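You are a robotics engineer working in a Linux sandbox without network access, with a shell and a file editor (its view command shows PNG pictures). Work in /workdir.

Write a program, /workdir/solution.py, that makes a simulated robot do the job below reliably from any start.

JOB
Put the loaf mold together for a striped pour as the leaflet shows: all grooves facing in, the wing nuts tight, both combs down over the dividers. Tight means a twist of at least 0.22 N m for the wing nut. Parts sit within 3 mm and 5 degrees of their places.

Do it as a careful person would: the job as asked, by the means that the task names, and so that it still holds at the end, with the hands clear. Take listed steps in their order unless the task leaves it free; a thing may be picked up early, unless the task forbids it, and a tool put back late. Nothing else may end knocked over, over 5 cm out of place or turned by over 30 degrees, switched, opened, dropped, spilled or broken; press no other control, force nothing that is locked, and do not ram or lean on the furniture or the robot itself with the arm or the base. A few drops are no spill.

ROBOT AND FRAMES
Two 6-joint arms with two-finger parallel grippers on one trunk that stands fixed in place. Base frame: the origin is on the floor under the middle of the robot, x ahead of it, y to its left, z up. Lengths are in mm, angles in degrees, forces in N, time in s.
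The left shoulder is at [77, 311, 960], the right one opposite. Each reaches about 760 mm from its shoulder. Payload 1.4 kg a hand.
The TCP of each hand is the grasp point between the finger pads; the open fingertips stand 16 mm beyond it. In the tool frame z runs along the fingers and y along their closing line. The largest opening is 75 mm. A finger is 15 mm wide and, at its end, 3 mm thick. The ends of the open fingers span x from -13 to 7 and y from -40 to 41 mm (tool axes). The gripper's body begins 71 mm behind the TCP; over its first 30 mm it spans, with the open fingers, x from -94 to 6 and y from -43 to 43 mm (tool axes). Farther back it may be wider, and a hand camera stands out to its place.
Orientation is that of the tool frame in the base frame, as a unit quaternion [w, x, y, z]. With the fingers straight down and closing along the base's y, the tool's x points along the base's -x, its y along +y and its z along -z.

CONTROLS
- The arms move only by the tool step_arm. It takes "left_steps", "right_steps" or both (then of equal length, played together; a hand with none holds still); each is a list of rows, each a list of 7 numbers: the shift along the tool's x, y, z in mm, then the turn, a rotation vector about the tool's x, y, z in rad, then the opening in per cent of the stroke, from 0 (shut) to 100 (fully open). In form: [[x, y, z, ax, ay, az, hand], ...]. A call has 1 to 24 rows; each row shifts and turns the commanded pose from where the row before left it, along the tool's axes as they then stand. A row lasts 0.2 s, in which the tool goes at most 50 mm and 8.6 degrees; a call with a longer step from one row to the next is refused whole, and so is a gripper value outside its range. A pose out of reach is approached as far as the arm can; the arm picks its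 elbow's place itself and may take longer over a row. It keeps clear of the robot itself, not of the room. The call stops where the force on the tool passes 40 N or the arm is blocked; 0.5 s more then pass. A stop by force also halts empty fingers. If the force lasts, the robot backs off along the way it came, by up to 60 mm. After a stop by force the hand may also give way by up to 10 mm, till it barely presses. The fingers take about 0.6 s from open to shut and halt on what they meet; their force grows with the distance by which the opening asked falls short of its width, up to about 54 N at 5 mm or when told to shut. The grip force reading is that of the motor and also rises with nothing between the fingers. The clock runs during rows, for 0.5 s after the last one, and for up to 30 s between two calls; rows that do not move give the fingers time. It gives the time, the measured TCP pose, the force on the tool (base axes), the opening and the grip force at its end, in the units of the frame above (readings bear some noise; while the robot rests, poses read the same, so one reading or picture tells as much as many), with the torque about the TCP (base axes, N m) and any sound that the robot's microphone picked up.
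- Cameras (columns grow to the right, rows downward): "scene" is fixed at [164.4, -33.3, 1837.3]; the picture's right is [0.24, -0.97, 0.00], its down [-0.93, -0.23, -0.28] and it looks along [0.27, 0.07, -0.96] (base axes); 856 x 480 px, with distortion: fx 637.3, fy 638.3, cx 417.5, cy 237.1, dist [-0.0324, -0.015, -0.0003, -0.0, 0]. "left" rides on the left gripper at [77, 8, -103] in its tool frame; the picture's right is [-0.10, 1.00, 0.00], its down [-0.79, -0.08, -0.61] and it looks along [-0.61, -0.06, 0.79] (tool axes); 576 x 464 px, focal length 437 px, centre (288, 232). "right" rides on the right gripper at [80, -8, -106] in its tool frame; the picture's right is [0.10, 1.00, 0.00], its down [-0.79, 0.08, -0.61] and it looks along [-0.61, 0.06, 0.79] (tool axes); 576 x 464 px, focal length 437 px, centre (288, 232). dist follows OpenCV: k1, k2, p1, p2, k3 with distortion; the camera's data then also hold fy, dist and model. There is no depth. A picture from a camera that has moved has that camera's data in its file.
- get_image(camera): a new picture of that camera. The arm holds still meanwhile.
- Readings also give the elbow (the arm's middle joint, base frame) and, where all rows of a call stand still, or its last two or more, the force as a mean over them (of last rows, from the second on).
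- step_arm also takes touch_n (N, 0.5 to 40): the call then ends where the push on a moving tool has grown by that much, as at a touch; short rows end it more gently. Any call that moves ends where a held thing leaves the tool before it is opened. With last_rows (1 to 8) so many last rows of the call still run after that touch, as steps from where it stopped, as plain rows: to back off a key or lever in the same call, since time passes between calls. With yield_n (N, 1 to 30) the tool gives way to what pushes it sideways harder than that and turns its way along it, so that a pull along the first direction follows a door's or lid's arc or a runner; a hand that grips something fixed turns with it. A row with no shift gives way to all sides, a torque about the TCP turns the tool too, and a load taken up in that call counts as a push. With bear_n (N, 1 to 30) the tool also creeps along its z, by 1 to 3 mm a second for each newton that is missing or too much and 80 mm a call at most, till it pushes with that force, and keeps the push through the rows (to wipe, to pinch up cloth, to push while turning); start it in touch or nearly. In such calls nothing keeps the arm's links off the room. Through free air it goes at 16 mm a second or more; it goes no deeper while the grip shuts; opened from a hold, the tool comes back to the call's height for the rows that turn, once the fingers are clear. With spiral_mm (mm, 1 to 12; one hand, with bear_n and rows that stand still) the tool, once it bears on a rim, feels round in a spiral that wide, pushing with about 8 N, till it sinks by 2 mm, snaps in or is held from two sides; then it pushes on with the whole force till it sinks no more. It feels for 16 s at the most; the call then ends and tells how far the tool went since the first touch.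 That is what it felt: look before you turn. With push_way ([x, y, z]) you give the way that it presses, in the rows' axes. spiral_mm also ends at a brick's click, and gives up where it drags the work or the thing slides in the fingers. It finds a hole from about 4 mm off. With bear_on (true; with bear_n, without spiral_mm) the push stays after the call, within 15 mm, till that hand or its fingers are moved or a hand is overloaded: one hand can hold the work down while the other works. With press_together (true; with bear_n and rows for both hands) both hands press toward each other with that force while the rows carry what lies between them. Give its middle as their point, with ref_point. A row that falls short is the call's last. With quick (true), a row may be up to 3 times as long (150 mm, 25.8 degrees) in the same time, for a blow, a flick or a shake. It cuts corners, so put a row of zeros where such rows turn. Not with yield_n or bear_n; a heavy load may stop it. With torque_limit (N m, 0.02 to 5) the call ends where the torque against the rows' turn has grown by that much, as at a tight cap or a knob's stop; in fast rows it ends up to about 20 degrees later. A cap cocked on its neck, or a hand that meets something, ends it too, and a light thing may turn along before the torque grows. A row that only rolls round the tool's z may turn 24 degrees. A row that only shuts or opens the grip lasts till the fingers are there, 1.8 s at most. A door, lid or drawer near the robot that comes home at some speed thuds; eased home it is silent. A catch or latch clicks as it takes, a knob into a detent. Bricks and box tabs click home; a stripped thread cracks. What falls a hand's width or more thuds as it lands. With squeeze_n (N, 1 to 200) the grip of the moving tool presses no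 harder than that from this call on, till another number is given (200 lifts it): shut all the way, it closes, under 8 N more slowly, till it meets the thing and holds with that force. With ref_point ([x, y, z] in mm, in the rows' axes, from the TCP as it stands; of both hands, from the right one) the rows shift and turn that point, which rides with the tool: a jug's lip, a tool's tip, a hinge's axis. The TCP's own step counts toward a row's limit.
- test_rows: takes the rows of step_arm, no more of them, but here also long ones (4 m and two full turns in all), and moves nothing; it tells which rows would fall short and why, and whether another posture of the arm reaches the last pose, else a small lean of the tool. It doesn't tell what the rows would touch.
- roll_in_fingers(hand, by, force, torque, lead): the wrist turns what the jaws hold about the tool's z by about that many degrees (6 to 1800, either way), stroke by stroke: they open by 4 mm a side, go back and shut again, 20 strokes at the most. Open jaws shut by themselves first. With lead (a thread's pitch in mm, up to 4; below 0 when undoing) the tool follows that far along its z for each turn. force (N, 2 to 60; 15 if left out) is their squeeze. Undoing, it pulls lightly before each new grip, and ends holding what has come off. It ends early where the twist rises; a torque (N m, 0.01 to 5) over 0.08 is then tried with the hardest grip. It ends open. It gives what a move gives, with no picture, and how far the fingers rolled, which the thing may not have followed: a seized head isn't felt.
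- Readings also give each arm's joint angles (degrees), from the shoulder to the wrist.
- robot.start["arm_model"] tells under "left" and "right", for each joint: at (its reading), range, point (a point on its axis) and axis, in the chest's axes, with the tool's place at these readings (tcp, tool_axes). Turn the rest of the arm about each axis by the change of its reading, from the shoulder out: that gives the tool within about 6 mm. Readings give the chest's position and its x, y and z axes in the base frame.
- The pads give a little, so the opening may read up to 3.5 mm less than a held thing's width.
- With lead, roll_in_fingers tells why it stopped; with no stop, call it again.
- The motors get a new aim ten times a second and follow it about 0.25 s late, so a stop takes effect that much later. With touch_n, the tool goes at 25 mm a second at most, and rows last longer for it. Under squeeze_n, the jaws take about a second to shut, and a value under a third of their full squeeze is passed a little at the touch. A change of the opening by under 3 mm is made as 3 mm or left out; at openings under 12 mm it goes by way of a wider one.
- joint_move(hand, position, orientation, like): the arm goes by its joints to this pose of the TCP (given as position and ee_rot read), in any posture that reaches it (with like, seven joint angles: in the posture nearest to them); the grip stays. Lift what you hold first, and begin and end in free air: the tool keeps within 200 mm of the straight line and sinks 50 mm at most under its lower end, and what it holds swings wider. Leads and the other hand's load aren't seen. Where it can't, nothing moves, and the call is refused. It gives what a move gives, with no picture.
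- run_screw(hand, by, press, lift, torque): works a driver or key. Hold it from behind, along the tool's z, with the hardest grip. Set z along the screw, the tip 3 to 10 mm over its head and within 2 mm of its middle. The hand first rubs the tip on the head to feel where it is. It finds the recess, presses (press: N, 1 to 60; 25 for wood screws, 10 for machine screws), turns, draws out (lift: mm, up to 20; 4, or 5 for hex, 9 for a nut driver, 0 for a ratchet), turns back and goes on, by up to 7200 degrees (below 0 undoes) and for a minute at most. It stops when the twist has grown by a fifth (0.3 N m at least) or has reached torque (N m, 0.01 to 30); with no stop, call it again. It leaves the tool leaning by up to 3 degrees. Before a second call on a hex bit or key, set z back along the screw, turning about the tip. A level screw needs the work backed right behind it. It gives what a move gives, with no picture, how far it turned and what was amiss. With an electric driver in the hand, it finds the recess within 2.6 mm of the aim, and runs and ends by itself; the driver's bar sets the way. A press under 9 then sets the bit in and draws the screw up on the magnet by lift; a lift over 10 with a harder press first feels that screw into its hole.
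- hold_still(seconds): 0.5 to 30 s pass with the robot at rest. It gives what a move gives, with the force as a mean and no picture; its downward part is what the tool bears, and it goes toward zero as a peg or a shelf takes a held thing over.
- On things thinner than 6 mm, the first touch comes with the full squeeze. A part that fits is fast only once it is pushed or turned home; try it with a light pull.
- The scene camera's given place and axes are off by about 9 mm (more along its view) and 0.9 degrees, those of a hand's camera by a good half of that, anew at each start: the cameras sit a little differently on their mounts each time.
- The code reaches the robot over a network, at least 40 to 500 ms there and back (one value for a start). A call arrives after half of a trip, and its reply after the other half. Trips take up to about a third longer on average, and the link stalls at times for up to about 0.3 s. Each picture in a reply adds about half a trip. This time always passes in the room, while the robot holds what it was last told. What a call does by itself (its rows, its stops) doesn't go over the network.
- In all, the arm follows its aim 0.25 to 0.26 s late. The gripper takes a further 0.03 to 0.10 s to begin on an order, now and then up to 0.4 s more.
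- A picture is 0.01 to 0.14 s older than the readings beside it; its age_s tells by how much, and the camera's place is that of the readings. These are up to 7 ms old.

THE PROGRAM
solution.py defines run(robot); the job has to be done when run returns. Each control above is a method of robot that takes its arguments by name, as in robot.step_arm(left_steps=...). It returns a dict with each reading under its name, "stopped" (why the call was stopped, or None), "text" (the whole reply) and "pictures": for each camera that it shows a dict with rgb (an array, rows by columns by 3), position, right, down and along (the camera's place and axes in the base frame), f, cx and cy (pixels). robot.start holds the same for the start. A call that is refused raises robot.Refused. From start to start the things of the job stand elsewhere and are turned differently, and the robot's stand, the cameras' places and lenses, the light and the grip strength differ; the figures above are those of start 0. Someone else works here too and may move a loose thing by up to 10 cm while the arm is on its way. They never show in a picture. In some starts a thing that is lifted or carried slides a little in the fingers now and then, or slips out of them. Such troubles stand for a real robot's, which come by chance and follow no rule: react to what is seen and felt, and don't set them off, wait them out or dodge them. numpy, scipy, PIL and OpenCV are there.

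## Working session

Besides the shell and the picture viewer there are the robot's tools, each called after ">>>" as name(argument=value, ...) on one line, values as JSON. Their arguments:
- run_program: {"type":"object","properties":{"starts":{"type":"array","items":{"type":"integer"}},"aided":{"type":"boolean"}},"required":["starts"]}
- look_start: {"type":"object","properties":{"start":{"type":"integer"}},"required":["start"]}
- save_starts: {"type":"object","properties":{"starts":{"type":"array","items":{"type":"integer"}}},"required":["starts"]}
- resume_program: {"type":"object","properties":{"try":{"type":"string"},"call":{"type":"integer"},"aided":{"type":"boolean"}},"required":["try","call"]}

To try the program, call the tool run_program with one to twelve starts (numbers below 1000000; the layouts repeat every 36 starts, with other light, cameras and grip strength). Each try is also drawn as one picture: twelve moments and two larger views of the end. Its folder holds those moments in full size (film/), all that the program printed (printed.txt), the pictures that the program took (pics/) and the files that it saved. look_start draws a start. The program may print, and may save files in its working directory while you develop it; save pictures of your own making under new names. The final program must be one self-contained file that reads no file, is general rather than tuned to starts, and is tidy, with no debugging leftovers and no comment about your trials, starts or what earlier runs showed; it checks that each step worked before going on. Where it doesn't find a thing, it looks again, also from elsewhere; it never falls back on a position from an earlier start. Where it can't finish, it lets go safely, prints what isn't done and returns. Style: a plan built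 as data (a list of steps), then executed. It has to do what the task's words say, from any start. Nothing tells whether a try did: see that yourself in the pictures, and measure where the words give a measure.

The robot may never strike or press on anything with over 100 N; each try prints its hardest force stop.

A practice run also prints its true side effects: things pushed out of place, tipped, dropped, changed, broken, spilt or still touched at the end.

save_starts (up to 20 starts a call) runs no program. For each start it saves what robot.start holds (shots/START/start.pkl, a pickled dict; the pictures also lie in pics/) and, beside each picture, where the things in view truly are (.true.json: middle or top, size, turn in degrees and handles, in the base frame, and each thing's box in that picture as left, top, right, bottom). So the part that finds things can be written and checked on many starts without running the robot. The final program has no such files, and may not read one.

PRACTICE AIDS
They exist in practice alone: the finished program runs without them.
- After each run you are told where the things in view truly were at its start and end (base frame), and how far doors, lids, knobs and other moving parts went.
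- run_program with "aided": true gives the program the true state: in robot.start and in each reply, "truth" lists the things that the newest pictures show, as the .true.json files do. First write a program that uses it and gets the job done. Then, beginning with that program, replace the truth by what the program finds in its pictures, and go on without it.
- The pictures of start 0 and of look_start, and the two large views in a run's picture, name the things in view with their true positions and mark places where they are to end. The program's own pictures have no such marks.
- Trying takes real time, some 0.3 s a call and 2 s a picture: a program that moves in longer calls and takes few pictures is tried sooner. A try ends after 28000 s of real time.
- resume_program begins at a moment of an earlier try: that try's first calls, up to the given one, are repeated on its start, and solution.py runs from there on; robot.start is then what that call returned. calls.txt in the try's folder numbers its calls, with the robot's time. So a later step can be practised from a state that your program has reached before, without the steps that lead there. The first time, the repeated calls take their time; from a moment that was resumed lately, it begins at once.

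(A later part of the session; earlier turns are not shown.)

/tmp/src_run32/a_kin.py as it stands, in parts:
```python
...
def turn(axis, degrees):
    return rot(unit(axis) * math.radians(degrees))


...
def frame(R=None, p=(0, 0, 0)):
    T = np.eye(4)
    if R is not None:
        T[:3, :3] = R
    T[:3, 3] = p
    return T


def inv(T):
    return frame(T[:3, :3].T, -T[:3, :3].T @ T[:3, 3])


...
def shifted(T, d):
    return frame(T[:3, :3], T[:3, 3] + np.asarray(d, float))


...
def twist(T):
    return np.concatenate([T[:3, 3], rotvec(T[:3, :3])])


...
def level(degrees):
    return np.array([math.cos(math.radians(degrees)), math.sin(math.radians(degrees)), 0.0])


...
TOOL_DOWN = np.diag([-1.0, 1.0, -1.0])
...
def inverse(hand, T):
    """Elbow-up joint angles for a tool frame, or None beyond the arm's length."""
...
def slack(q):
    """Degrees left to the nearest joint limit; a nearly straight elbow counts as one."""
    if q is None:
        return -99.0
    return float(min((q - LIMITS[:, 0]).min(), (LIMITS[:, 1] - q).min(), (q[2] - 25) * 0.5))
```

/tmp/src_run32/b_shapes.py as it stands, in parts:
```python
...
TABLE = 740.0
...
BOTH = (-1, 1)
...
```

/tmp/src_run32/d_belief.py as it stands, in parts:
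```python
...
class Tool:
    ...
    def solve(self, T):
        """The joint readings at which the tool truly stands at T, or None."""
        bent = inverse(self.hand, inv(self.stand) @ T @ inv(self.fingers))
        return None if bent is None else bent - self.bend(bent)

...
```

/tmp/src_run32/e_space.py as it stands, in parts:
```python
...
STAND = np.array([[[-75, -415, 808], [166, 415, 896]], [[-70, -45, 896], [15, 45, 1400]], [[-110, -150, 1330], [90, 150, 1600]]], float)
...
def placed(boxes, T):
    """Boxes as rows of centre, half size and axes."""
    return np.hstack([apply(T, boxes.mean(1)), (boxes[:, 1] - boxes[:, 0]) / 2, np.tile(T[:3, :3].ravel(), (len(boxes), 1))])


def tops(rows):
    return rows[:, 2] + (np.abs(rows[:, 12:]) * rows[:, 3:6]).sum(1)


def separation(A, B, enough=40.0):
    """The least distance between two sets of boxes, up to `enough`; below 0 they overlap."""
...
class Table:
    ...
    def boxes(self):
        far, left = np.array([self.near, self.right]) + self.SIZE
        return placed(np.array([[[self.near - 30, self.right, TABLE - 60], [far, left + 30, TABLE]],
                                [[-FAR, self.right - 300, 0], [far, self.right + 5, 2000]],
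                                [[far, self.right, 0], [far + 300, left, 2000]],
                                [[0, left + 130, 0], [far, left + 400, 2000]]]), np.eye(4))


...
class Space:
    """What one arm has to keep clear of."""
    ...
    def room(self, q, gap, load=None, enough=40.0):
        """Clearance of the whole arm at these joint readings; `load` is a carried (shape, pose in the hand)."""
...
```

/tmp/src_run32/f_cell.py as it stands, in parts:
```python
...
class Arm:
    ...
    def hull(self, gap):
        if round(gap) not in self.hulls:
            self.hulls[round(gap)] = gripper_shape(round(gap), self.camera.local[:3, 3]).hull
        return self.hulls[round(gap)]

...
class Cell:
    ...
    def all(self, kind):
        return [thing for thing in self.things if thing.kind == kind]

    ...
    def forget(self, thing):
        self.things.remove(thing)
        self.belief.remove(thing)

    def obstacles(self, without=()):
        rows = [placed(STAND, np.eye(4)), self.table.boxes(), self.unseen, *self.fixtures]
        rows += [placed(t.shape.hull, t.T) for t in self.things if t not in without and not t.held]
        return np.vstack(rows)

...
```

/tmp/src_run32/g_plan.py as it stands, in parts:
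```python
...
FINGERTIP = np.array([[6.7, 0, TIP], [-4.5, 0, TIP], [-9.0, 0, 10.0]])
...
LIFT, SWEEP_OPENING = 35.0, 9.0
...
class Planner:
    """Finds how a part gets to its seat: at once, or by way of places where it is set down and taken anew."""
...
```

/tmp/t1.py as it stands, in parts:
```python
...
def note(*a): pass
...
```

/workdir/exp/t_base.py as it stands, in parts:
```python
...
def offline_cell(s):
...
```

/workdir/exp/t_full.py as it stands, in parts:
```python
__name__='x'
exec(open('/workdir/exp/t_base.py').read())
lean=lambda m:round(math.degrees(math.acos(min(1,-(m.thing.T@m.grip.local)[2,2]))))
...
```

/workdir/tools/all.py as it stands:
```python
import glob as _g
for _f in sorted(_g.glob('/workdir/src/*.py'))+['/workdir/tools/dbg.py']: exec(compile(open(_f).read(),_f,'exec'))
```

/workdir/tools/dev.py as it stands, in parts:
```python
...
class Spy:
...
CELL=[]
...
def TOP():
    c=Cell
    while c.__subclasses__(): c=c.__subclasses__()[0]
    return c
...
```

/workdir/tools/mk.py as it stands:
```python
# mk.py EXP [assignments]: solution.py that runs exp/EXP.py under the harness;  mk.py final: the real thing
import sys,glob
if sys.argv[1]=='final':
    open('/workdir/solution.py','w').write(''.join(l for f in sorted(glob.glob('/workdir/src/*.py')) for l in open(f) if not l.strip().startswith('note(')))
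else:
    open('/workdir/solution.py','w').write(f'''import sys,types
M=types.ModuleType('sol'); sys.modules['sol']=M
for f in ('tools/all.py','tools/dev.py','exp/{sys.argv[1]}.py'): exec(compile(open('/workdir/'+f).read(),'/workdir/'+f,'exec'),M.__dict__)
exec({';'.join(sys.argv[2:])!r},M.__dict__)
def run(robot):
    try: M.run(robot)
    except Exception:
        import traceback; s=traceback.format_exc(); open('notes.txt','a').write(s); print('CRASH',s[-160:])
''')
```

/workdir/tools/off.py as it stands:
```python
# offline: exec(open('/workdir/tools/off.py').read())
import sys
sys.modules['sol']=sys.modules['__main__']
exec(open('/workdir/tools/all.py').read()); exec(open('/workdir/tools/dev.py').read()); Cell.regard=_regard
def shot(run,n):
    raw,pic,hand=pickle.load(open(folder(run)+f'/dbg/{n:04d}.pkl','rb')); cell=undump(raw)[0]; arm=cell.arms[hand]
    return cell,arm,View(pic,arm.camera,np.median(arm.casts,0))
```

View /workdir/pics/a.png

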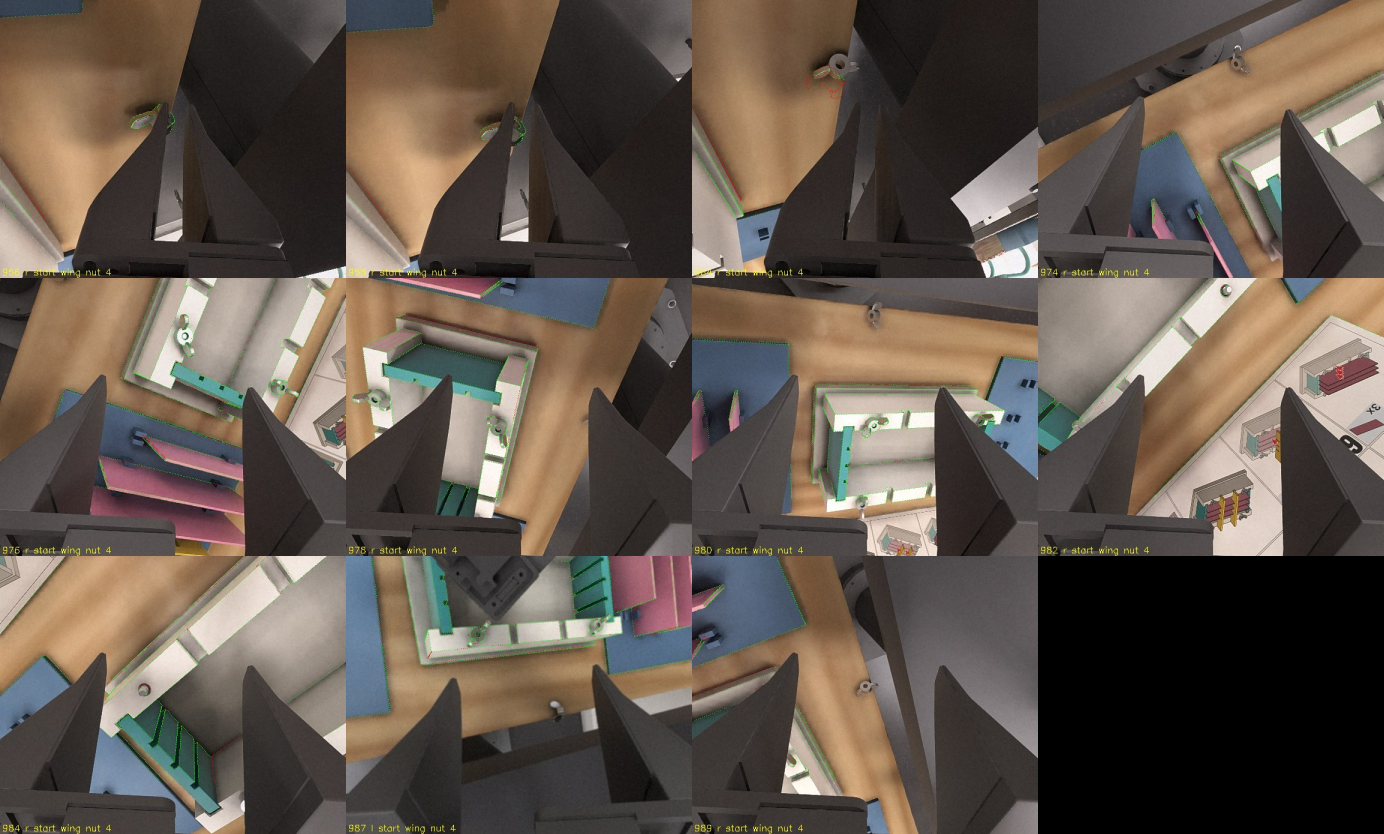

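```bash
cd /workdir && cat src/b_shapes.py | sed -n 60,190p; cat exp/t_base.py | head -30
```

```text
                    break
            else:
                merged.append((list(lo), list(hi), tag))
        items = merged
    return items


def carved(colour, length, thickness, height, rounding=0.0, cuts=()):
    """A block standing on z = 0, less the given boxes."""
    lo, hi = [-length / 2, -thickness / 2, 0.0], [length / 2, thickness / 2, height]
    g = [sorted({lo[k], hi[k]} | {min(max(c[j][k], lo[k]), hi[k]) for c in cuts for j in (0, 1)}) for k in range(3)]
    mid = np.stack(np.meshgrid(*[(np.array(a[1:]) + a[:-1]) / 2 for a in g], indexing='ij'), -1)
    solid = np.ones(mid.shape[:3], bool)
    for a, b in cuts:
        solid &= ~((mid > a) & (mid < b)).all(-1)
    cells = [([g[k][c[k]] for k in range(3)], [g[k][c[k] + 1] for k in range(3)], 0) for c in np.argwhere(solid)]
    lines = []
    for k in range(3):
        a, b = (k + 1) % 3, (k + 2) % 3
        M = np.transpose(np.pad(solid, 1), (k, a, b)).astype(int)[1:-1]
        count = M[:, :-1, :-1] + M[:, 1:, :-1] + M[:, :-1, 1:] + M[:, 1:, 1:]
        for i, j, m in np.argwhere(count == 1):
            p = np.zeros((2, 3))
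            p[:, k], p[:, a], p[:, b] = g[k][i:i + 2], g[a][j], g[b][m]
            n = np.zeros((2, 3))
            n[0, a] = 1 if M[i, j, m:m + 2].any() else -1
            n[1, b] = 1 if M[i, j:j + 2, m].any() else -1
            lines.append((p[0], p[1], tuple(n.ravel())))
    lines = joined(lines)
    return Shape(colour, [c[:2] for c in joined(cells)], [e[:2] for e in lines], [e[2] for e in lines], rounding=rounding)


def cut(x, width, y=(-FAR, FAR), z=(-FAR, FAR)):
    return [x - width / 2, y[0], z[0]], [x + width / 2, y[1], z[1]]


def wall_shape():
    wall = carved('white', 250, 22, WALL_HIGH, 0.0, [cut(s * GROOVE_X, 13, y=(-FAR, -5)) for s in BOTH] +
                  [cut(s * NOTCH_X, 9.5, z=(WALL_HIGH - NOTCH_DEEP, FAR)) for s in BOTH])
    for s in BOTH:
        wall.add_ring(np.array([s * STUD_X, 0, WALL_HIGH]), 3.85, Z)
        wall.add_ring(np.array([s * STUD_X, 0, 0]), 3.85, -Z)
    return wall


def base_shape():
    slab = carved('white', 270, 160, BASE_THICK)
    studs = [(i * STUD_X, j * STUD_Y, BASE_THICK, STUD_TOP - 1, 2.85) for i in BOTH for j in BOTH]
    boxes = [slab.boxes[0]] + [[[x - 2, y - 2, BASE_THICK], [x + 2, y + 2, STUD_TOP]] for x, y, *_ in studs]
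    base = Shape('white', boxes, slab.edges, slab.normals, studs, 0.7)
    base.hull = base.boxes + [[-1, -1, 0], [1, 1, 0]]
    return base


def nut_shape():
    half = WING_THICK / 2
    boxes = [[[-a, -b, 0], [a, b, HUB_HIGH]] for a, b in ((6.7, 3), (5.1, 5.1), (3, 6.7))]
    for s in BOTH:
        for r0, r1, z0, z1 in ((7, 11.5, 5, 12), (9, 15, 9, 16), (11, 17.1, 12, 15), (10.5, 16, 15, 18.8)):
            boxes.append([[min(s * r0, s * r1), -half, z0], [max(s * r0, s * r1), half, z1]])
    nut = Shape('metal', boxes, rods=[(0, 0, 0, HUB_HIGH, HUB_RADIUS)])
    for s in BOTH:
        points = np.array([[s * r, 0, z] for r, z in WING])
            outward = s * unit(np.cross(Y, b - a))
            nut.add_edges([[a + t * half * Y, b + t * half * Y] for t in BOTH], [[t * Y, outward] for t in BOTH])
    for z, face in ((0, -Z), (HUB_HIGH, Z)):
        nut.add_ring(z * Z, HUB_RADIUS, face, rim=True, sides=16)
        nut.add_ring(z * Z, 3.0, face, sides=8)
    nut.bounds = np.array([[-17.5, -HUB_RADIUS, 0], [17.5, HUB_RADIUS, 19.2]])
    nut.hull = np.array([[[-HUB_RADIUS, -HUB_RADIUS, 0], [HUB_RADIUS, HUB_RADIUS, HUB_HIGH]], [[-17.5, -half, 4], [17.5, half, 19.2]]])
    return nut


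def leaflet_shape():
    leaflet = carved('white', 420, 2, 297)
    leaflet.hull = np.array([[[-214, -8, -10], [214, 120, 302]]], float)
    return leaflet


# Every part stands on z = 0 with its length along x and its grooves, if any, toward -y.
SHAPES = {
    'base': base_shape(),
    'wall': wall_shape(),
    'plate': carved('teal', 110.6, 11.8, WALL_HIGH, 0.25, [cut(k * LANE, 5, y=(-FAR, -0.8)) for k in (-1, 0, 1)]),
    'divider': carved('pink', 209, 3, 85, 0.3),
    'comb': carved('yellow', 144, 8, 38, 0.7, [cut(k * LANE, 5.4, z=(-FAR, 24)) for k in (-1, 0, 1)]),
    'nut': nut_shape(),
    'board': carved('blue', 280, 240, BOARD_THICK, 1.2),
    'leaflet': leaflet_shape(),
}
KILOGRAMS = {'wall': 0.35, 'plate': 0.08, 'divider': 0.06, 'comb': 0.04, 'nut': 0.02, 'base': 0.0}


# ---------------------------------------------------------------- shape of the gripper

STROKE, TIP = 75.0, 15.6
# A finger's outer front edge, inner back edge and inner front edge: x, distance from the pad, z.
FINGER_OUTER = [(6.7, 2.2, 13.4), (6.7, 3.05, 10), (6.8, 4.2, 3), (6.9, 5.55, -5), (7.0, 7.1, -14), (7.2, 11.05, -24),
                (7.3, 15.5, -35), (7.5, 20.0, -46)]
FINGER_BACK = [(-5.1, 0, 13.4), (-8.0, 0, 10), (-12.7, 0, 5), (-18.25, 0.1, -1), (-23.3, 0.4, -7), (-28.4, 0.7, -13),
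               (-33.5, 1.0, -19), (-38.5, 1.3, -25)]
FINGER_INNER = [(6.7, 0, 13.4), (6.9, 0.35, -5), (7.3, 2.2, -35)]
# Slabs that enclose a finger: upper z, lower z, reach toward -x, thickness.
FINGER_SLABS = [(14.5, 10, 8, 3.2), (10, 4, 14, 4.3), (4, -4, 21, 5.7), (-4, -14, 30, 7.4), (-14, -22, 37, 10.5),
                (-22, -30, 45, 13.8), (-30, -38, 56, 17), (-38, -48, 74, 21), (-48, -71, 94, 26)]
FINGER_REACH = np.array([5.1, 9, 17, 30, 43, 53, 63, 75, 94])
HAND_BOXES = [([-94, -50, -101], [10, 50, -62]), ([-84, -40, -205], [-6, 40, -101])]


def gripper_shape(gap, camera=None):
    """Both fingers and the palm in the tool frame; with the camera's place, also the camera and its arm."""
    boxes, edges, normals = [], [], []
    for s in BOTH:
        A, B, C = (np.array(line) * [1, s, 1] + s * gap / 2 * Y for line in (FINGER_OUTER, FINGER_BACK, FINGER_INNER))
        edges += [[A[0], C[0]], [C[0], B[0]], C[:2], C[1:]]
        normals += [[X, Z], [-s * Y, Z], [X, -s * Y], [X, -s * Y]]
        for k in range(len(A) - 1):
            edges += [A[k:k + 2], B[k:k + 2]]
            normals += [[X, s * unit(np.cross(X, A[k + 1] - A[k]))], [-s * Y, unit(np.cross(Y, B[k + 1] - B[k]))]]
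        for hi, lo, back, thick in FINGER_SLABS:
            inner, outer = s * gap / 2, s * (gap / 2 + thick)
            boxes.append([[-back, min(inner, outer), lo], [7.5, max(inner, outer), hi]])
    boxes += HAND_BOXES
    if camera is not None:
        boxes += [[camera + [-18, -18, -30], camera + [20, 18, 8]], [[-6, -18, -160], [camera[0], 18, -112]]]
    gripper = Shape('dark', boxes, edges, normals)
    gripper.hull = gripper.boxes.copy()
    for fingers in np.split(gripper.hull[:2 * len(FINGER_SLABS)], 2):
        fingers[:, 0, 0], fingers[0, 1, 2] = -FINGER_REACH, TIP
    return gripper
exec(open('/workdir/tools/off.py').read()); exec(open('/workdir/tools/top.py').read())
def offline_cell(s):
    class R: start=pickle.load(open(f'/workdir/shots/{s}/start.pkl','rb'))
    c=TOP()(R)
    for t in all_truth(s): c.add(Thing(*truth_pose(t)),spread(1,1))
    if len(c.all('board'))==1:
        b=c.all('board')[0].T; c.add(Thing('board',shifted(b,Y*590*-np.sign(b[1,3]))),spread(1,1))
    B=min(c.all('board'),key=lambda t:t.T[1,3]).T
    c.table.near=round((B[0,3]-201-180)/50)*50+180; c.table.right=round((B[1,3]-330+490)/50)*50-490
    c.mark_clips()
    return c
if __name__=='__main__':
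  for s in eval(sys.argv[1]):
    c=offline_cell(s); t0=time.time(); out=[]
    for k in range(5):
        site,way=c.choose_site()
        if apart(site,c.base.T)[0]==0: break
        out.append(f'site{site[:2,3].round()} {heading(site[:3,0]):.0f} way{[t.kind for t in way]}')
        for t in way: c.forget(t)
        try: tows,goal=c.choose_tows(site)
        except Trouble: out.append('FAIL'); break
        out.append(f'{[(t.roll,t.lean) for t in tows]} left{np.round(apart(goal,site))}'); c.base.local=goal
    print(s,*out,f'cost {site_cost(c.base.T):.1f} over {-c.table.inset(apply(c.base.T,c.base.shape.corners)).min():.0f} {[(w and (w.arm.hand[0],w.lean,round(w.cost))) for w in map(c.swing,NUT_SEATS)]} {time.time()-t0:.0f}s',flush=True)
```

```bash
cd /workdir && sed -n 95,196p src/a_kin.py; cat src/k_base.py
```

```text
def heading(v):
    return math.degrees(math.atan2(v[1], v[0]))


def wrap(a, period=360.0):
    return (a + period / 2) % period - period / 2


def level(degrees):
    return np.array([math.cos(math.radians(degrees)), math.sin(math.radians(degrees)), 0.0])


def axes_zy(z, y):
    z = unit(z)
    y = unit(y - z * (np.asarray(y, float) @ z))
    return np.column_stack([np.cross(y, z), y, z])


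# ---------------------------------------------------------------- arms

SIDE = {'left': -1, 'right': 1}
OTHER = {'left': 'right', 'right': 'left'}
LIMITS = np.array([[-148, 173], [-88, 118], [2, 175], [-88, 88], [2, 178], [-118, 118]], float)
UPPER, FORE, FORE_BEND = 264.0, math.hypot(245, 60), math.atan2(60, 245)
WRIST, HAND, CRANK = 74.0, 166.3, 44.0
TOOL_DOWN = np.diag([-1.0, 1.0, -1.0])


def shoulder(hand):
    return np.array([60.0, -300.0 * SIDE[hand], 960.0])


def _rx(a):
    c, s = math.cos(a), math.sin(a)
    return np.array([[1, 0, 0], [0, c, -s], [0, s, c]])


def _ry(a):
    c, s = math.cos(a), math.sin(a)
    return np.array([[c, 0, s], [0, 1, 0], [-s, 0, c]])


def _rz(a):
    c, s = math.cos(a), math.sin(a)
    return np.array([[c, -s, 0], [s, c, 0], [0, 0, 1]])


def chain(hand, q):
    """Tool frame, joint points and joint axes for six joint angles."""
    s = SIDE[hand]
    a = np.radians(q)
    R0 = _rz(s * a[0])
    p0 = shoulder(hand)
    p1 = p0 + R0[:, 0] * 20
    R1 = R0 @ _ry(a[1])
    p2 = p1 + R1[:, 2] * UPPER
    R2 = R1 @ _ry(a[2] - math.pi / 2)
    p3 = p2 + R2 @ [245.0, 0, 60.0]
    R3 = R2 @ _ry(a[3] - math.pi / 2)
    p4 = p3 - R3[:, 2] * WRIST
    R4 = R3 @ _rx(-s * (a[4] - math.pi / 2))
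    R5 = R4 @ _rz(-s * a[5])
    T = frame(R5 @ TOOL_DOWN, p4 + R5 @ [-CRANK, 0, -HAND])
    y = R0[:, 1]
    return T, np.array([p0, p1, p2, p3, p4, p4]), np.array([s * Z, y, y, y, -s * R3[:, 0], -s * R4[:, 2]])


def forward(hand, q):
    return chain(hand, q)[0]


def inverse(hand, T):
    """Elbow-up joint angles for a tool frame, or None beyond the arm's length."""
    s = SIDE[hand]
    R5 = T[:3, :3] @ TOOL_DOWN
    w = T[:3, 3] - R5 @ [-CRANK, 0, -HAND] - shoulder(hand)
    az = math.atan2(w[1], w[0])
    M = _rz(-az) @ R5
    pitch = math.atan2(M[0, 2], M[2, 2])
    M = _ry(-pitch) @ M
    yaw = math.atan2(-M[1, 2], M[2, 2])
    M = _rx(-yaw) @ M
    roll = math.atan2(M[1, 0], M[0, 0])
    r = math.hypot(w[0], w[1]) - 20 + WRIST * math.sin(pitch)
    h = w[2] + WRIST * math.cos(pitch)
    c = (r * r + h * h - UPPER ** 2 - FORE ** 2) / (2 * UPPER * FORE)
    if abs(c) > 1:
        return None
    bend = math.acos(c)
    a1 = math.atan2(r, h) - math.atan2(FORE * math.sin(bend), UPPER + FORE * c)
    a2 = bend + FORE_BEND
    q = np.degrees([s * az, a1, a2, pitch + math.pi - a1 - a2, math.pi / 2 - s * yaw, -s * roll])
    q[3] = wrap(q[3])
    return q


def slack(q):
    """Degrees left to the nearest joint limit; a nearly straight elbow counts as one."""
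    if q is None:
        return -99.0
    return float(min((q - LIMITS[:, 0]).min(), (LIMITS[:, 1] - q).min(), (q[2] - 25) * 0.5))


# ---------------------------------------------------------------- drawing the base within reach

STUD_TOPS = np.array([seat.place for seat in NUT_SEATS])
TOW_OPENING = 30.0


def site_cost(T):
    """How awkward the work is with the base at T: its studs have to be near enough, yet clear of the robot."""
    studs = apply(T, STUD_TOPS)
    far = np.min([np.linalg.norm((studs - shoulder(hand))[:, :2], axis=1) for hand in SIDE], 0).max()
    askew = wrap(heading(T[:3, 0]) - 90, 180)
    return (max(0, far - 435) / 18) ** 2 + (max(0, 290 - studs[:, 0].min()) / 15) ** 2 + (askew / 75) ** 2


class Tow:
    """One hand's hold on a stud. It keeps its bearing to the shoulder while the stud turns between the pads."""

    def __init__(self, arm, stud, roll, lean):
        self.arm, self.stud, self.roll, self.lean = arm, stud, roll, lean
        self.cost, self.boxes = (roll / 60) ** 2 + (lean / 30) ** 2, []

    def pose(self, base):
        top = apply(base, self.stud)
        return pinch(top, -Z, level(heading(top - shoulder(self.arm.hand)) + self.roll + 90), -self.lean, 24.0, [-3, 0, 3])

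    def rate(self, way, obstacles):
        """Note the arm's boxes for as much of the way as it can follow."""
        for base in way:
            space = Space(self.arm, np.vstack([obstacles, placed(SHAPES['base'].hull, base)]))
            cost = strain(space, self.pose(base), TOW_OPENING, 40.0)
            if cost == math.inf:
                break
            self.cost += cost / len(way)
            self.boxes.append(self.arm.boxes(self.arm.tool.solve(self.pose(base)), TOW_OPENING))
        return self


class BaseMover(NutRunner):
    """Slides the base, by two of its studs, to where both arms can work on it."""

    def choose_site(self):
        """The best place that the base can be slid to, and the loose parts that lie in the way."""
        base, slab = self.base, self.base.shape.hull[:1]
        loose = self.all('nut') + self.all('wall')
        fixed = self.obstacles([base] + loose)
        fixed = fixed[tops(fixed) > TABLE + 4]
        room = separation(placed(slab, base.T), fixed)
        middle = np.clip(np.mean([board.T[1, 3] for board in self.all('board')] or base.T[1, 3]), base.T[1, 3] - 100, base.T[1, 3] + 100)
        sites = [frame(turn(Z, yaw) @ base.T[:3, :3], [x, middle + y, TABLE])
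                 for x in range(330, 471, 10) for y in range(-60, 61, 10) for yaw in range(-90, 91, 6)]
        costs = [1 + site_cost(T) + np.dot(apart(base.T, T), [1 / 300, 1 / 100]) for T in sites]
        best = (site_cost(base.T), base.T, [])
        for k in np.argsort(costs):
            if costs[k] >= best[0]:
                break
            overhang = max(0, -self.table.inset(apply(sites[k], base.shape.corners)).min())
            if overhang > 28:
                continue
            swept = [placed(slab, T) for T in stations(base.T, sites[k], 30.0)]
            rooms = [separation(boxes, fixed) for boxes in swept]
            if rooms[-1] < 10 or min(rooms) < min(8, room - 2):
                continue
            in_way = [thing for thing in loose if separation(placed(thing.shape.hull, thing.T), np.vstack(swept[1:])) < 8]
            cost = costs[k] + (overhang / 15) ** 2 + 12 / rooms[-1] + sum(0.3 + 3 * thing.failures for thing in in_way)
            if cost < best[0]:
                best = (cost, sites[k], in_way)
        return best[1:]

    def choose_tows(self, site):
        """The two holds that get the base farthest toward the site, and where that is."""
        way, obstacles = stations(self.base.T, site, 30.0), self.obstacles([self.base])
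        left, right = ([Tow(arm, stud, roll, lean).rate(way, obstacles) for stud in STUD_TOPS
                        for roll in range(-60, 61, 20) for lean in range(0, 45, 11)] for arm in self.arms.values())
        for count in range(len(way), 1, -1):
            pairs = [(a, b) for a in left if len(a.boxes) >= count for b in right if len(b.boxes) >= count]
            for a, b in sorted(pairs, key=lambda pair: pair[0].cost + pair[1].cost):
                if np.abs(a.stud - b.stud).max() > 0 and all(separation(a.boxes[k], b.boxes[k]) > (20 if k else 34) for k in range(count)):
                    return (a, b), way[count - 1]
        raise Trouble('the base cannot be drawn nearer')

    def tow(self, site):
        base = self.base
        tows, goal = self.choose_tows(site)
        note('TOW', dT(base.T, site), dT(goal, site), [(t.stud[:2], t.roll, t.lean) for t in tows])
        for tow in tows:
            self.reach(tow.arm, shifted(tow.pose(base.T), 40 * Z), TOW_OPENING)
            if not self.expect(tow.arm, base):
                raise Lost(base)
        for height in (12, 0):
            self.go({tow.arm: self.line(tow.arm, shifted(tow.pose(base.T), height * Z)) for tow in tows}, free=height > 0, touch_n=10)
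            for tow in tows:
                self.expect(tow.arm, base)
        self.send({tow.arm: [(tow.arm.aim, 0.0)] * 6 for tow in tows}, squeeze_n=SQUEEZE['base'])
        held = [apply(inv(tow.arm.T) @ base.T, tow.stud) for tow in tows]

        def felt():
            a, b = (apply(tow.arm.T, point) for tow, point in zip(tows, held))
            R = turn(Z, heading(b - a) - heading(tows[1].stud - tows[0].stud))
            return frame(R, [*((a + b - R @ (tows[0].stud + tows[1].stud)) / 2)[:2], TABLE])

        if all(tow.arm.gap > 2 for tow in tows):
            way = stations(base.T, goal, 8.0)[1:]
            stopped = self.go({tow.arm: [tow.arm.tool.solve(tow.pose(T)) for T in way] for tow in tows}, free=False)
            note('   towed', dT(goal, felt()), *[feel(self, t.arm) for t in tows])
            beyond = [tow.arm.tool.solve(tow.pose(between(felt(), goal, 1.8))) for tow in tows]
            if not stopped and min(map(slack, beyond)) > 0 and np.dot(apart(felt(), goal), [1, 2.5]) < 60:
                self.go({tow.arm: [q] for tow, q in zip(tows, beyond)}, free=False)
            note('   towed', dT(goal, felt()), *[feel(self, t.arm) for t in tows])
            self.belief.put(base, felt(), None, spread([3, 3, 3], [0.3, 0.3, 2]))
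        self.go({tow.arm: [tow.arm.q] for tow in tows}, free=False)
        self.send({tow.arm: [(tow.arm.aim, TOW_OPENING)] * 4 for tow in tows}, squeeze_n=200)
        self.go({tow.arm: self.line(tow.arm, shifted(tow.arm.T, 40 * Z)) for tow in tows})
        if not any([self.expect(tow.arm, base) for tow in tows]):
            raise Lost(base)
        note('   base', dT(goal, base.T))

    def place_base(self):
        self.empty_hands()
        for _ in range(8):
            self.site, in_way = self.choose_site()
            if apart(self.site, self.base.T)[0] == 0 and not in_way:
                break
            if not in_way:
                self.tow(self.site)
            for thing in in_way:
                move = Planner(self, thing).clear()
                if move is None:
                    thing.failures += 1
                    break
                self.shift(move)
        self.site = None
```

```bash
cd /workdir && cat > exp/t_edge.py <<'E'
__name__='x'
exec(open('/workdir/exp/t_base.py').read())
c=offline_cell(17); c.surveyed=True
nuts=c.all('nut')
for n in nuts[1:]: c.forget(n)
nut=nuts[0]; 
T0=nut.T.copy()
print(T0.round(2), c.table.near)
def margin(arm,T,op,sp):
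    q=arm.tool.solve(T); 
    if q is None: return -99
    top=arm.tool.solve(shifted(T,LIFT*Z))
    if top is None: return -99
    return min(slack(q)-4,slack(top)-4,sp.room(q,op,None,30)-3,sp.room(top,op,None,30)-6)
rng=np.random.default_rng(0)
for xy in ((190,-120),(180,-120),(180,0),(180,-300),(190,-300)):
  nut.local=T0.copy(); nut.local[:2,3]=xy
  P=Planner(c,nut)
  obs=np.vstack([placed(STAND,np.eye(4)),c.table.boxes()])
  for bearing in (0,45,-45):
    best=[]
    for arm in c.arms.values():
      sp=Space(arm,obs); sp.obstacles[3,2]-=20
      def f(x):
        R=turn(level(x[0]),x[1])@turn(Z,x[2])@TOOL_DOWN
        tips=np.vstack([FINGERTIP+s*(SWEEP_OPENING/2+3)*Y for s in BOTH])@R.T
        T=frame(R,[*(nut.middle-tips.mean(0))[:2],TABLE+3-tips[:,2].min()])
        own=placed(nut.shape.hull,nut.T)
        first=next(p for p in (shifted(T,-b*level(bearing)) for b in range(12,400,4)) if separation(placed(arm.hull(9),p),own)>4)
        low=(lambda r:(2*r[:,2]-tops(r)).min())(placed(arm.hull(9)[18:],first))
        return min(margin(arm,first,9,sp),low-TABLE-3)
      X0=np.column_stack([rng.uniform(0,360,150),rng.uniform(0,70,150),rng.uniform(0,360,150)])
      s=np.array([f(x) for x in X0]); frac=(s>0).mean()
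      for it in range(6):
        k=np.argsort(-s)[:6]; X1=np.repeat(X0[k],6,0)+rng.normal(0,[12,5,12],(36,3)); X0=np.vstack([X0[k],X1]); s=np.r_[s[k],[f(x) for x in X1]]
      best.append((arm.hand[0],round(s.max(),1),round(frac,2),X0[s.argmax()].round().tolist()))
    print(xy,bearing,best,flush=True)
E
time python exp/t_edge.py
```

```text
[[  -0.05    0.     -1.    199.59]
 [  -1.     -0.      0.05 -269.5 ]
 [   0.      1.      0.    747.5 ]
 [   0.      0.      0.      1.  ]] 180
(190, -120) 0 [('l', np.float64(-13.2), np.float64(0.0), [101.0, 44.0, 271.0]), ('r', np.float64(-14.5), np.float64(0.0), [116.0, 47.0, 277.0])]
(190, -120) 45 [('l', np.float64(-12.6), np.float64(0.0), [106.0, 48.0, 293.0]), ('r', np.float64(-6.7), np.float64(0.0), [89.0, 60.0, 269.0])]
(190, -120) -45 [('l', np.float64(-7.6), np.float64(0.0), [124.0, 62.0, 273.0]), ('r', np.float64(-8.4), np.float64(0.0), [122.0, 62.0, 278.0])]
(180, -120) 0 [('l', np.float64(-22.1), np.float64(0.0), [103.0, 44.0, 268.0]), ('r', np.float64(-22.1), np.float64(0.0), [105.0, 45.0, 270.0])]
(180, -120) 45 [('l', np.float64(-18.6), np.float64(0.0), [105.0, 54.0, 306.0]), ('r', np.float64(-13.7), np.float64(0.0), [57.0, 71.0, 78.0])]
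(180, -120) -45 [('l', np.float64(-11.6), np.float64(0.0), [93.0, 66.0, 92.0]), ('r', np.float64(-11.7), np.float64(0.0), [96.0, 67.0, 95.0])]
(180, 0) 0 [('l', np.float64(-22.6), np.float64(0.0), [98.0, 39.0, 89.0]), ('r', np.float64(-23.0), np.float64(0.0), [78.0, 40.0, 85.0])]
(180, 0) 45 [('l', np.float64(-15.7), np.float64(0.0), [78.0, 46.0, 346.0]), ('r', np.float64(-13.8), np.float64(0.0), [93.0, 70.0, 268.0])]
(180, 0) -45 [('l', np.float64(-14.0), np.float64(0.0), [122.0, 71.0, 279.0]), ('r', np.float64(-12.8), np.float64(0.0), [88.0, 64.0, 88.0])]
(180, -300) 0 [('l', np.float64(-27.1), np.float64(0.0), [136.0, 61.0, 286.0]), ('r', np.float64(-21.8), np.float64(0.0), [94.0, 39.0, 270.0])]
(180, -300) 45 [('l', np.float64(-32.5), np.float64(0.0), [132.0, 63.0, 236.0]), ('r', np.float64(-14.9), np.float64(0.0), [60.0, 71.0, 77.0])]
(180, -300) -45 [('l', np.float64(-14.2), np.float64(0.0), [127.0, 70.0, 282.0]), ('r', np.float64(-14.1), np.float64(0.0), [119.0, 69.0, 278.0])]
(190, -300) 0 [('l', np.float64(-31.3), np.float64(0.0), [118.0, 54.0, 73.0]), ('r', np.float64(-12.6), np.float64(0.0), [104.0, 46.0, 273.0])]
(190, -300) 45 [('l', np.float64(-34.0), np.float64(0.0), [129.0, 63.0, 210.0]), ('r', np.float64(-7.8), np.float64(0.0), [63.0, 64.0, 90.0])]
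(190, -300) -45 [('l', np.float64(-8.5), np.float64(0.0), [132.0, 63.0, 280.0]), ('r', np.float64(-7.3), np.float64(0.0), [120.0, 64.0, 269.0])]
real	0m26.613s
user	0m26.094s
sys	0m0.142s
```

```bash
cd /workdir && grep -h REPORT runs/03[012]_*/notes.txt | cut -c1-150; tools/m 32_124 195 235 | cut -c1-220; grep -n -B3 -A3 "blocked" runs/032_start124/replies.txt | cut -c1-200 | head -30; grep -h -o "keep.* clear[^;]*\|robot itself[^;]*\|falls* short[^;]*" runs/0*/replies.txt | sed 's/[0-9.]\+/N/g' | sort | uniq -c | sort -rn | head
```

```text
[64] REPORT [off 6] +board[485. 459.] +leaflet[773. 200.] table 282.5,-487.5
[88] REPORT [off 9] +leaflet[637. 166.] table 182.5,-527.5
[61] REPORT [off 8] wall:1/6 NO-divider[ 447. -206.] +divider[ 448. -247.] +leaflet[704.  38.] table 222.5,-592.5
[67] REPORT [off 9] +nut[291.  -1.] table 272.5,-647.5
[69] REPORT [off 15] table 332.5,-627.5
[66] REPORT [off 13] +leaflet[791. -35.] table 317.5,-637.5
[46] REPORT [off 5] +leaflet[730.  25.] table 232.5,-587.5
[69] REPORT [off 10] +leaflet[625. -34.] table 172.5,-632.5
[80] REPORT [off 8] +leaflet[ 776. -118.] table 282.5,-687.5
[72] REPORT [off 16] table 292.5,-582.5
[100] REPORT [off 10] NO-divider[ 392. -268.] nut:1/29 nut:1/30 +divider[ 391. -350.] +leaflet[628. -99.] table 172.5,-692.5
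[55] REPORT [off 11] +leaflet[811.  91.] table 327.5,-527.5
[67] REPORT [off 4] table 227.5,-637.5
[47] REPORT [off 6] +leaflet[821. 132.] table 327.5,-532.5
[197] down [-0.69 0.61 -0.87 -0.19 0.17 -0.04] p[ 306.3 -429.4 763.6] F[-0.9 -0.6 1.4] gap 8.5 g 34.3 
[201] TAKE nut right [ 294.79 -435.84 747.4 ] lean 32 [0.09 0.99 0.05] 35.0
[203] follow nut 0.77 [ 0.93 -2.74 -1.3 -17.95 -4.84 -1.74]
[208] blocked -2.5 [-2.46 0.81 -3.41 0.07 0.3 -0.29] p[ 286.3 -440.2 756.5] F[-0.1 0.1 -0.1] gap 48.5 g 0.1 stopped in r
[209] TROUBLE the hand is blocked at a nut
[209] RECOVER the hand is blocked at a nut []
[217] TAKE nut right [ 297.53 -434.82 747.2 ] lean 52 [0. 0.9 0.44] 35.0
[218] TROUBLE the right arm stopped: stopped in row 2 (right hand): the arm was blocked; the commanded pose is now the m
[218] RECOVER the right arm stopped: stopped in row 2 (right hand): the arm was blocked; the commanded pose is now the m
[225] TAKE nut right [ 297.54 -434.82 747.2 ] lean 52 [0. 0.9 0.44] 35.0
[232] at grip [ 0.03 -0.12 0.23 -0.05 0.14 0.32]
[234] shut p[ 288.5 -438.8 755.1] F[-0.3 -0.2 0.1] gap 34.4 g 14.4 
[235] lifted p[ 289.4 -438.5 799.9] F[-0.1 -0.1 -0.8] gap 34.4 g 14.3 
3110-chest position: [0.0, 0.0, 960.1]
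3111-chest axes: [[1.0, 0.0, 0.0], [0.0, 1.0, 0.0], [0.0, 0.0, 1.0]]
3112-stops so far: 1
3113:stopped in row 2 (right hand): the arm was blocked; the commanded pose is now the measured one
3114-#219 step_arm {'left_steps': 1}
3115-t: 457.9
3116-left_position: [300.3, 321.4, 964.1]
```

```bash
cd /workdir && grep -A32 -E "^#(209|21[0-9]) " runs/032_start124/replies.txt | grep -E "^#|right_position|right_ee|right_force|right_joint an|left_position|stopped" | cut -c1-170; ls runs/032_start124; tail -12 runs/032_start124/printed.txt | cut -c1-300
```

```text
#209 step_arm {'right_steps': 6}
left_position: [300.3, 321.4, 964.1]
right_position: [251.1, -435.2, 815.8]
right_ee_rot: [0.419, -0.177, 0.874, 0.174]
right_force: [0.3, -0.1, -0.4]
right_joint angles: [-62.6, 13.4, 0.0, 141.1, 34.5, 36.5, -90.0]
#210 step_arm {'left_steps': 1}
left_position: [300.3, 321.4, 964.1]
right_position: [251.1, -435.3, 815.8]
right_ee_rot: [0.419, -0.177, 0.874, 0.174]
right_force: [0.2, 1.0, -0.3]
right_joint angles: [-62.6, 13.4, 0.0, 141.1, 34.5, 36.5, -90.0]
#211 step_arm {'left_steps': 4, 'squeeze_n': 200}
left_position: [300.3, 321.4, 964.1]
right_position: [251.1, -435.2, 815.9]
right_ee_rot: [0.419, -0.177, 0.874, 0.174]
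right_force: [0.4, 0.5, -0.1]
right_joint angles: [-62.6, 13.4, 0.0, 141.1, 34.5, 36.5, -90.1]
#212 step_arm {'right_steps': 1}
left_position: [300.3, 321.4, 964.1]
right_position: [251.1, -434.9, 816.1]
right_ee_rot: [0.419, -0.178, 0.873, 0.174]
right_force: [0.4, 0.4, -0.9]
right_joint angles: [-62.6, 13.3, 0.0, 141.1, 34.7, 36.5, -90.2]
#213 step_arm {'right_steps': 4, 'squeeze_n': 200}
left_position: [300.3, 321.4, 964.1]
right_position: [251.0, -434.9, 816.1]
right_ee_rot: [0.419, -0.177, 0.873, 0.175]
right_force: [0.2, 1.3, -0.1]
right_joint angles: [-62.6, 13.3, 0.0, 141.1, 34.7, 36.5, -90.1]
#214 step_arm {'right_steps': 4}
left_position: [300.2, 321.5, 964.1]
right_position: [250.3, -433.4, 845.9]
right_ee_rot: [0.419, -0.175, 0.873, 0.178]
right_force: [-0.4, -0.8, -1.6]
right_joint angles: [-62.6, 7.5, 0.0, 138.8, 43.2, 36.4, -90.0]
#215 step_arm {'right_steps': 4}
left_position: [300.3, 321.4, 964.1]
right_position: [250.7, -433.7, 875.6]
right_ee_rot: [0.42, -0.177, 0.873, 0.175]
right_force: [-0.6, 1.3, 0.3]
right_joint angles: [-62.5, 2.4, 0.0, 135.8, 50.8, 36.4, -90.0]
#216 step_arm {'right_steps': 4}
left_position: [300.3, 321.4, 964.1]
right_position: [251.9, -434.1, 906.1]
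right_ee_rot: [0.422, -0.178, 0.873, 0.167]
right_force: [0.0, -1.1, -0.3]
right_joint angles: [-62.4, -2.3, 0.0, 132.3, 57.6, 36.4, -89.3]
#217 step_arm {'right_steps': 4}
left_position: [300.3, 321.4, 964.1]
right_position: [253.8, -436.1, 937.3]
right_ee_rot: [0.424, -0.182, 0.873, 0.158]
right_force: [0.0, 0.0, -0.6]
right_joint angles: [-62.2, -5.7, 0.0, 127.6, 64.1, 36.4, -88.7]
#218 step_arm {'right_steps': 4}
left_position: [300.3, 321.4, 964.1]
right_position: [255.2, -437.7, 930.0]
right_ee_rot: [0.422, -0.181, 0.875, 0.151]
right_force: [-0.4, 0.0, -0.3]
right_joint angles: [-61.7, -5.7, 0.0, 129.0, 60.9, 36.9, -87.2]
stopped in row 2 (right hand): the arm was blocked; the commanded pose is now the measured one
#219 step_arm {'left_steps': 1}
left_position: [300.3, 321.4, 964.1]
right_position: [255.3, -437.8, 930.0]
right_ee_rot: [0.422, -0.181, 0.875, 0.151]
right_force: [-0.1, 0.6, 0.2]
right_joint angles: [-61.7, -5.7, 0.0, 129.0, 60.8, 36.9, -87.1]
#220 step_arm {'left_steps': 4, 'squeeze_n': 200}
left_position: [300.3, 321.4, 964.1]
calls.txt
ckpt
dbg
film
film.png
looks.txt
notes.txt
pics
printed.txt
replies.txt
solution.py
```

```bash
cd /workdir && cat exp/j1.py; cat > exp/g1.py <<'E'
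def run(robot):
    c=TOP()(Spy(robot)); CELL[:]=[c]; arm=c.arms['right']
    stand=placed(STAND,np.eye(4))
    for roll,tilt in ((90,0),(90,15),(90,30),(-90,30),(90,45),(0,0),(0,30),(0,42),(45,30),(-45,30),(135,35),(60,40)):
        R=turn(Y,tilt)@turn(Z,roll)@TOOL_DOWN
        poses=[frame(R,[300,-200,950]),frame(R,[330,-150,757])]
        x0=next(x for x in range(330,100,-1) if separation(placed(arm.hull(25),frame(R,[x,-150,757])),stand)<30)
        poses+=[frame(R,[x0-3*k,-150,757]) for k in range(22)]
        rows=[];a=arm.aim
        for T in poses: rows.append([*map(float,twist(inv(a)@T)),33.]); a=T
        try: r=c.robot.test_rows(right_steps=rows); txt=r['text']
        except Exception as e: txt=str(e)
        note(roll,tilt,x0,[round(separation(placed(arm.hull(25),T),stand)) for T in poses[2:]],[round(slack(inverse('right',T))) for T in poses[2::7]]); note(txt[:700])
E
python tools/mk.py g1
```

```text
FROM=None; STOP=None
def run(robot):
    t0=time.process_time()
    if FROM: job,first=restore(robot,*FROM)
    else: job=Job(Spy(robot)); CELL[:]=[job]; first=0
    for index,(name,action,*arguments) in list(enumerate(PLAN))[first or 0:STOP]:
        TAG[0]=name; ckpt(job,index); note('STEP',index,name,'cpu',round(time.process_time()-t0))
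        trouble=job.attempt(action,*arguments)
        if index==0: note('REPORT',report(job,start_no()))
        if trouble:
            print('STOPPED at',name,trouble); note('STOPPED',name,trouble); return
    note('DONE')
```

>>> run_program(starts=[17])

```text
start 17: the program ran to its end; ended at 2 s after 12 calls; force stops 0; side effects: none; picture: runs/033_start17/film.png
truly, at the start (base frame, mm): mold base middle [413.0, -24.0, 789.0], turned -96.0 degrees; long wall middle [482.0, 480.0, 775.0], turned 152.0 degrees; grooved end plate middle [444.0, 220.0, 783.0], turned -94.0 degrees; long wall middle [384.0, 297.0, 783.0], turned -4.0 degrees; grooved end plate middle [314.0, 228.0, 783.0], turned -94.0 degrees; divider middle [401.0, -213.0, 790.0], turned 1.0 degrees; divider middle [401.0, -253.0, 790.0], turned 1.0 degrees; divider middle [402.0, -293.0, 790.0], turned 1.0 degrees; spacer comb middle [417.0, -349.0, 767.0], turned -89.0 degrees; spacer comb middle [418.0, -394.0, 767.0], turned -89.0 degrees; wing nut middle [190.0, -269.0, 747.0], turned -93.0 degrees; wing nut middle [233.0, 24.0, 747.0], turned -138.0 degrees; wing nut middle [196.0, -114.0, 747.0], turned 142.0 degrees; wing nut middle [309.0, -427.0, 755.0], turned -89.0 degrees; mold divider board middle [377.0, -310.0, 754.0], turned -89.0 degrees; mold wall board middle [382.0, 269.0, 750.0], turned -94.0 degrees
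truly, at the end (base frame, mm): mold base middle [413.0, -24.0, 789.0], turned -96.0 degrees; long wall middle [482.0, 480.0, 775.0], turned 152.0 degrees; grooved end plate middle [444.0, 220.0, 783.0], turned -94.0 degrees; long wall middle [384.0, 297.0, 783.0], turned -4.0 degrees; grooved end plate middle [314.0, 228.0, 783.0], turned -94.0 degrees; divider middle [401.0, -213.0, 790.0], turned 1.0 degrees; divider middle [401.0, -253.0, 790.0], turned 1.0 degrees; divider middle [402.0, -293.0, 790.0], turned 1.0 degrees; spacer comb middle [417.0, -349.0, 767.0], turned -89.0 degrees; spacer comb middle [418.0, -394.0, 767.0], turned -89.0 degrees; wing nut middle [190.0, -269.0, 747.0], turned -93.0 degrees; wing nut middle [233.0, 24.0, 747.0], turned -138.0 degrees; wing nut middle [196.0, -114.0, 747.0], turned 142.0 degrees; wing nut middle [309.0, -427.0, 755.0], turned -89.0 degrees; mold divider board middle [377.0, -310.0, 754.0], turned -89.0 degrees; mold wall board middle [382.0, 269.0, 750.0], turned -94.0 degrees
```

```bash
cd /workdir && cut -c1-420 runs/033_start17/notes.txt | grep -v "^$" | head -70
```

```text
[1] 90 0 246 [30, 27, 24, 21, 18, 15, 12, 9, 6, 3, 0, -3, -6, -9, -10, -10, -10, -10, -10, -10, -10, -10] [40, 36, 33, 30]
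[1] right hand would fall short: row 11, 12, 13, 14, 15, 16, 17, 18, 19, 20, 21, 22, 23, 24 (row 11: the arm would meet the robot's body; short by 6.0 mm and 0.0 degrees; no clear posture reaches the last pose from here)
[2] 90 15 228 [30, 27, 24, 21, 18, 15, 12, 9, 6, 3, 0, -3, -6, -9, -10, -10, -10, -10, -10, -10, -10, -10] [48, 43, 40, 36]
[2] right hand would fall short: row 10, 11, 12, 13, 14, 15, 16, 17, 18, 19, 20, 21, 22, 23, 24 (row 10: the arm would meet the robot's body; short by 4.0 mm and 0.0 degrees; no clear posture reaches the last pose from here)
[3] 90 30 208 [30, 27, 24, 21, 18, 15, 12, 9, 6, 3, 0, -3, -6, -9, -10, -10, -10, -10, -10, -10, -10, -10] [41, 44, 47, 42]
[3] right hand would fall short: row 1, 8, 9, 10, 11, 12, 13, 14, 15, 16, 17, 18, 19, 20, 21, 22, 23, 24 (row 1: joint 4 at its end (1 is at the shoulder); short by 10.0 mm and 26.0 degrees; no clear posture reaches the last pose from here)
[4] -90 30 208 [30, 27, 24, 21, 18, 15, 12, 9, 6, 3, 0, -3, -6, -9, -10, -10, -10, -10, -10, -10, -10, -10] [6, 4, 2, -1]
[4] right hand would fall short: row 1, 8, 9, 10, 11, 12, 13, 14, 15, 16, 17, 18, 19, 20, 21, 22, 23, 24 (row 1: joint 4 at its end (1 is at the shoulder); short by 14.0 mm and 35.0 degrees; no clear posture reaches the last pose from here)
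[5] 90 45 195 [29, 26, 23, 21, 19, 16, 14, 11, 8, 5, 2, 0, -2, -5, -7, -9, -10, -10, -10, -10, -10, -10] [27, 31, 35, 39]
[5] right hand would fall short: row 1, 2, 6, 7, 8, 9, 10, 11, 12, 13, 14, 15, 16, 17, 18, 19, 20, 21, 22, 23, 24 (row 1: joint 4 at its end (1 is at the shoulder); short by 20.0 mm and 50.0 degrees; no clear posture reaches the last pose from here)
[6] 0 0 295 [30, 27, 24, 21, 18, 15, 12, 9, 6, 3, 0, -3, -6, -9, -10, -10, -10, -10, -10, -10, -10, -10] [49, 47, 42, 38]
[6] every row is in reach
[7] 0 30 232 [30, 27, 24, 21, 18, 15, 12, 9, 6, 3, 0, -3, -6, -8, -10, -10, -10, -10, -10, -10, -10, -10] [37, 40, 44, 47]
[7] right hand would fall short: row 1 (row 1: joint 4 at its end (1 is at the shoulder); short by 12.0 mm and 9.0 degrees; another posture of the arm reaches the last pose)
[8] 0 42 203 [29, 26, 23, 20, 17, 14, 11, 8, 5, 2, 0, -2, -4, -6, -8, -10, -10, -10, -10, -10, -10, -10] [30, 33, 37, 41]
[8] right hand would fall short: row 1, 2 (row 1: joint 4 at its end (1 is at the shoulder); short by 21.0 mm and 23.0 degrees; another posture of the arm reaches the last pose)
[9] 45 30 213 [29, 26, 23, 20, 17, 14, 11, 8, 5, 2, -1, -4, -7, -10, -13, -16, -19, -22, -25, -27, -28, -30] [39, 43, 46, 47]
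[9] right hand would fall short: row 1, 13, 14, 15, 16, 17, 18, 19, 20, 21, 22, 23, 24 (row 1: joint 4 at its end (1 is at the shoulder); short by 11.0 mm and 16.0 degrees; no clear posture reaches the last pose from here)
[10] -45 30 223 [30, 27, 24, 21, 18, 15, 12, 9, 6, 3, 0, -3, -6, -9, -12, -15, -17, -19, -20, -22, -23, -25] [40, 43, 45, 40]
[10] right hand would fall short: row 1, 17, 18, 19, 20, 21, 22, 23, 24 (row 1: joint 4 at its end (1 is at the shoulder); short by 14.0 mm and 18.0 degrees; no clear posture reaches the last pose from here)
[11] 135 35 245 [30, 27, 24, 21, 18, 15, 12, 9, 6, 3, 0, -3, -6, -9, -12, -15, -18, -21, -24, -27, -30, -33] [13, 15, 18, 21]
[11] right hand would fall short: row 1, 2, 13, 14, 15, 16, 17, 18, 19, 20, 21, 22, 23, 24 (row 1: joint 4 at its end (1 is at the shoulder); short by 15.0 mm and 52.0 degrees; no clear posture reaches the last pose from here)
[12] 60 40 199 [30, 27, 24, 22, 20, 17, 14, 11, 8, 5, 2, 0, -2, -5, -7, -10, -13, -16, -19, -22, -25, -27] [32, 35, 39, 43]
[12] right hand would fall short: row 1, 2, 8, 9, 10, 11, 12, 13, 14, 15, 16, 17, 18, 19, 20, 21, 22, 23, 24 (row 1: joint 4 at its end (1 is at the shoulder); short by 18.0 mm and 33.0 degrees; no clear posture reaches the last pose from here)
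```

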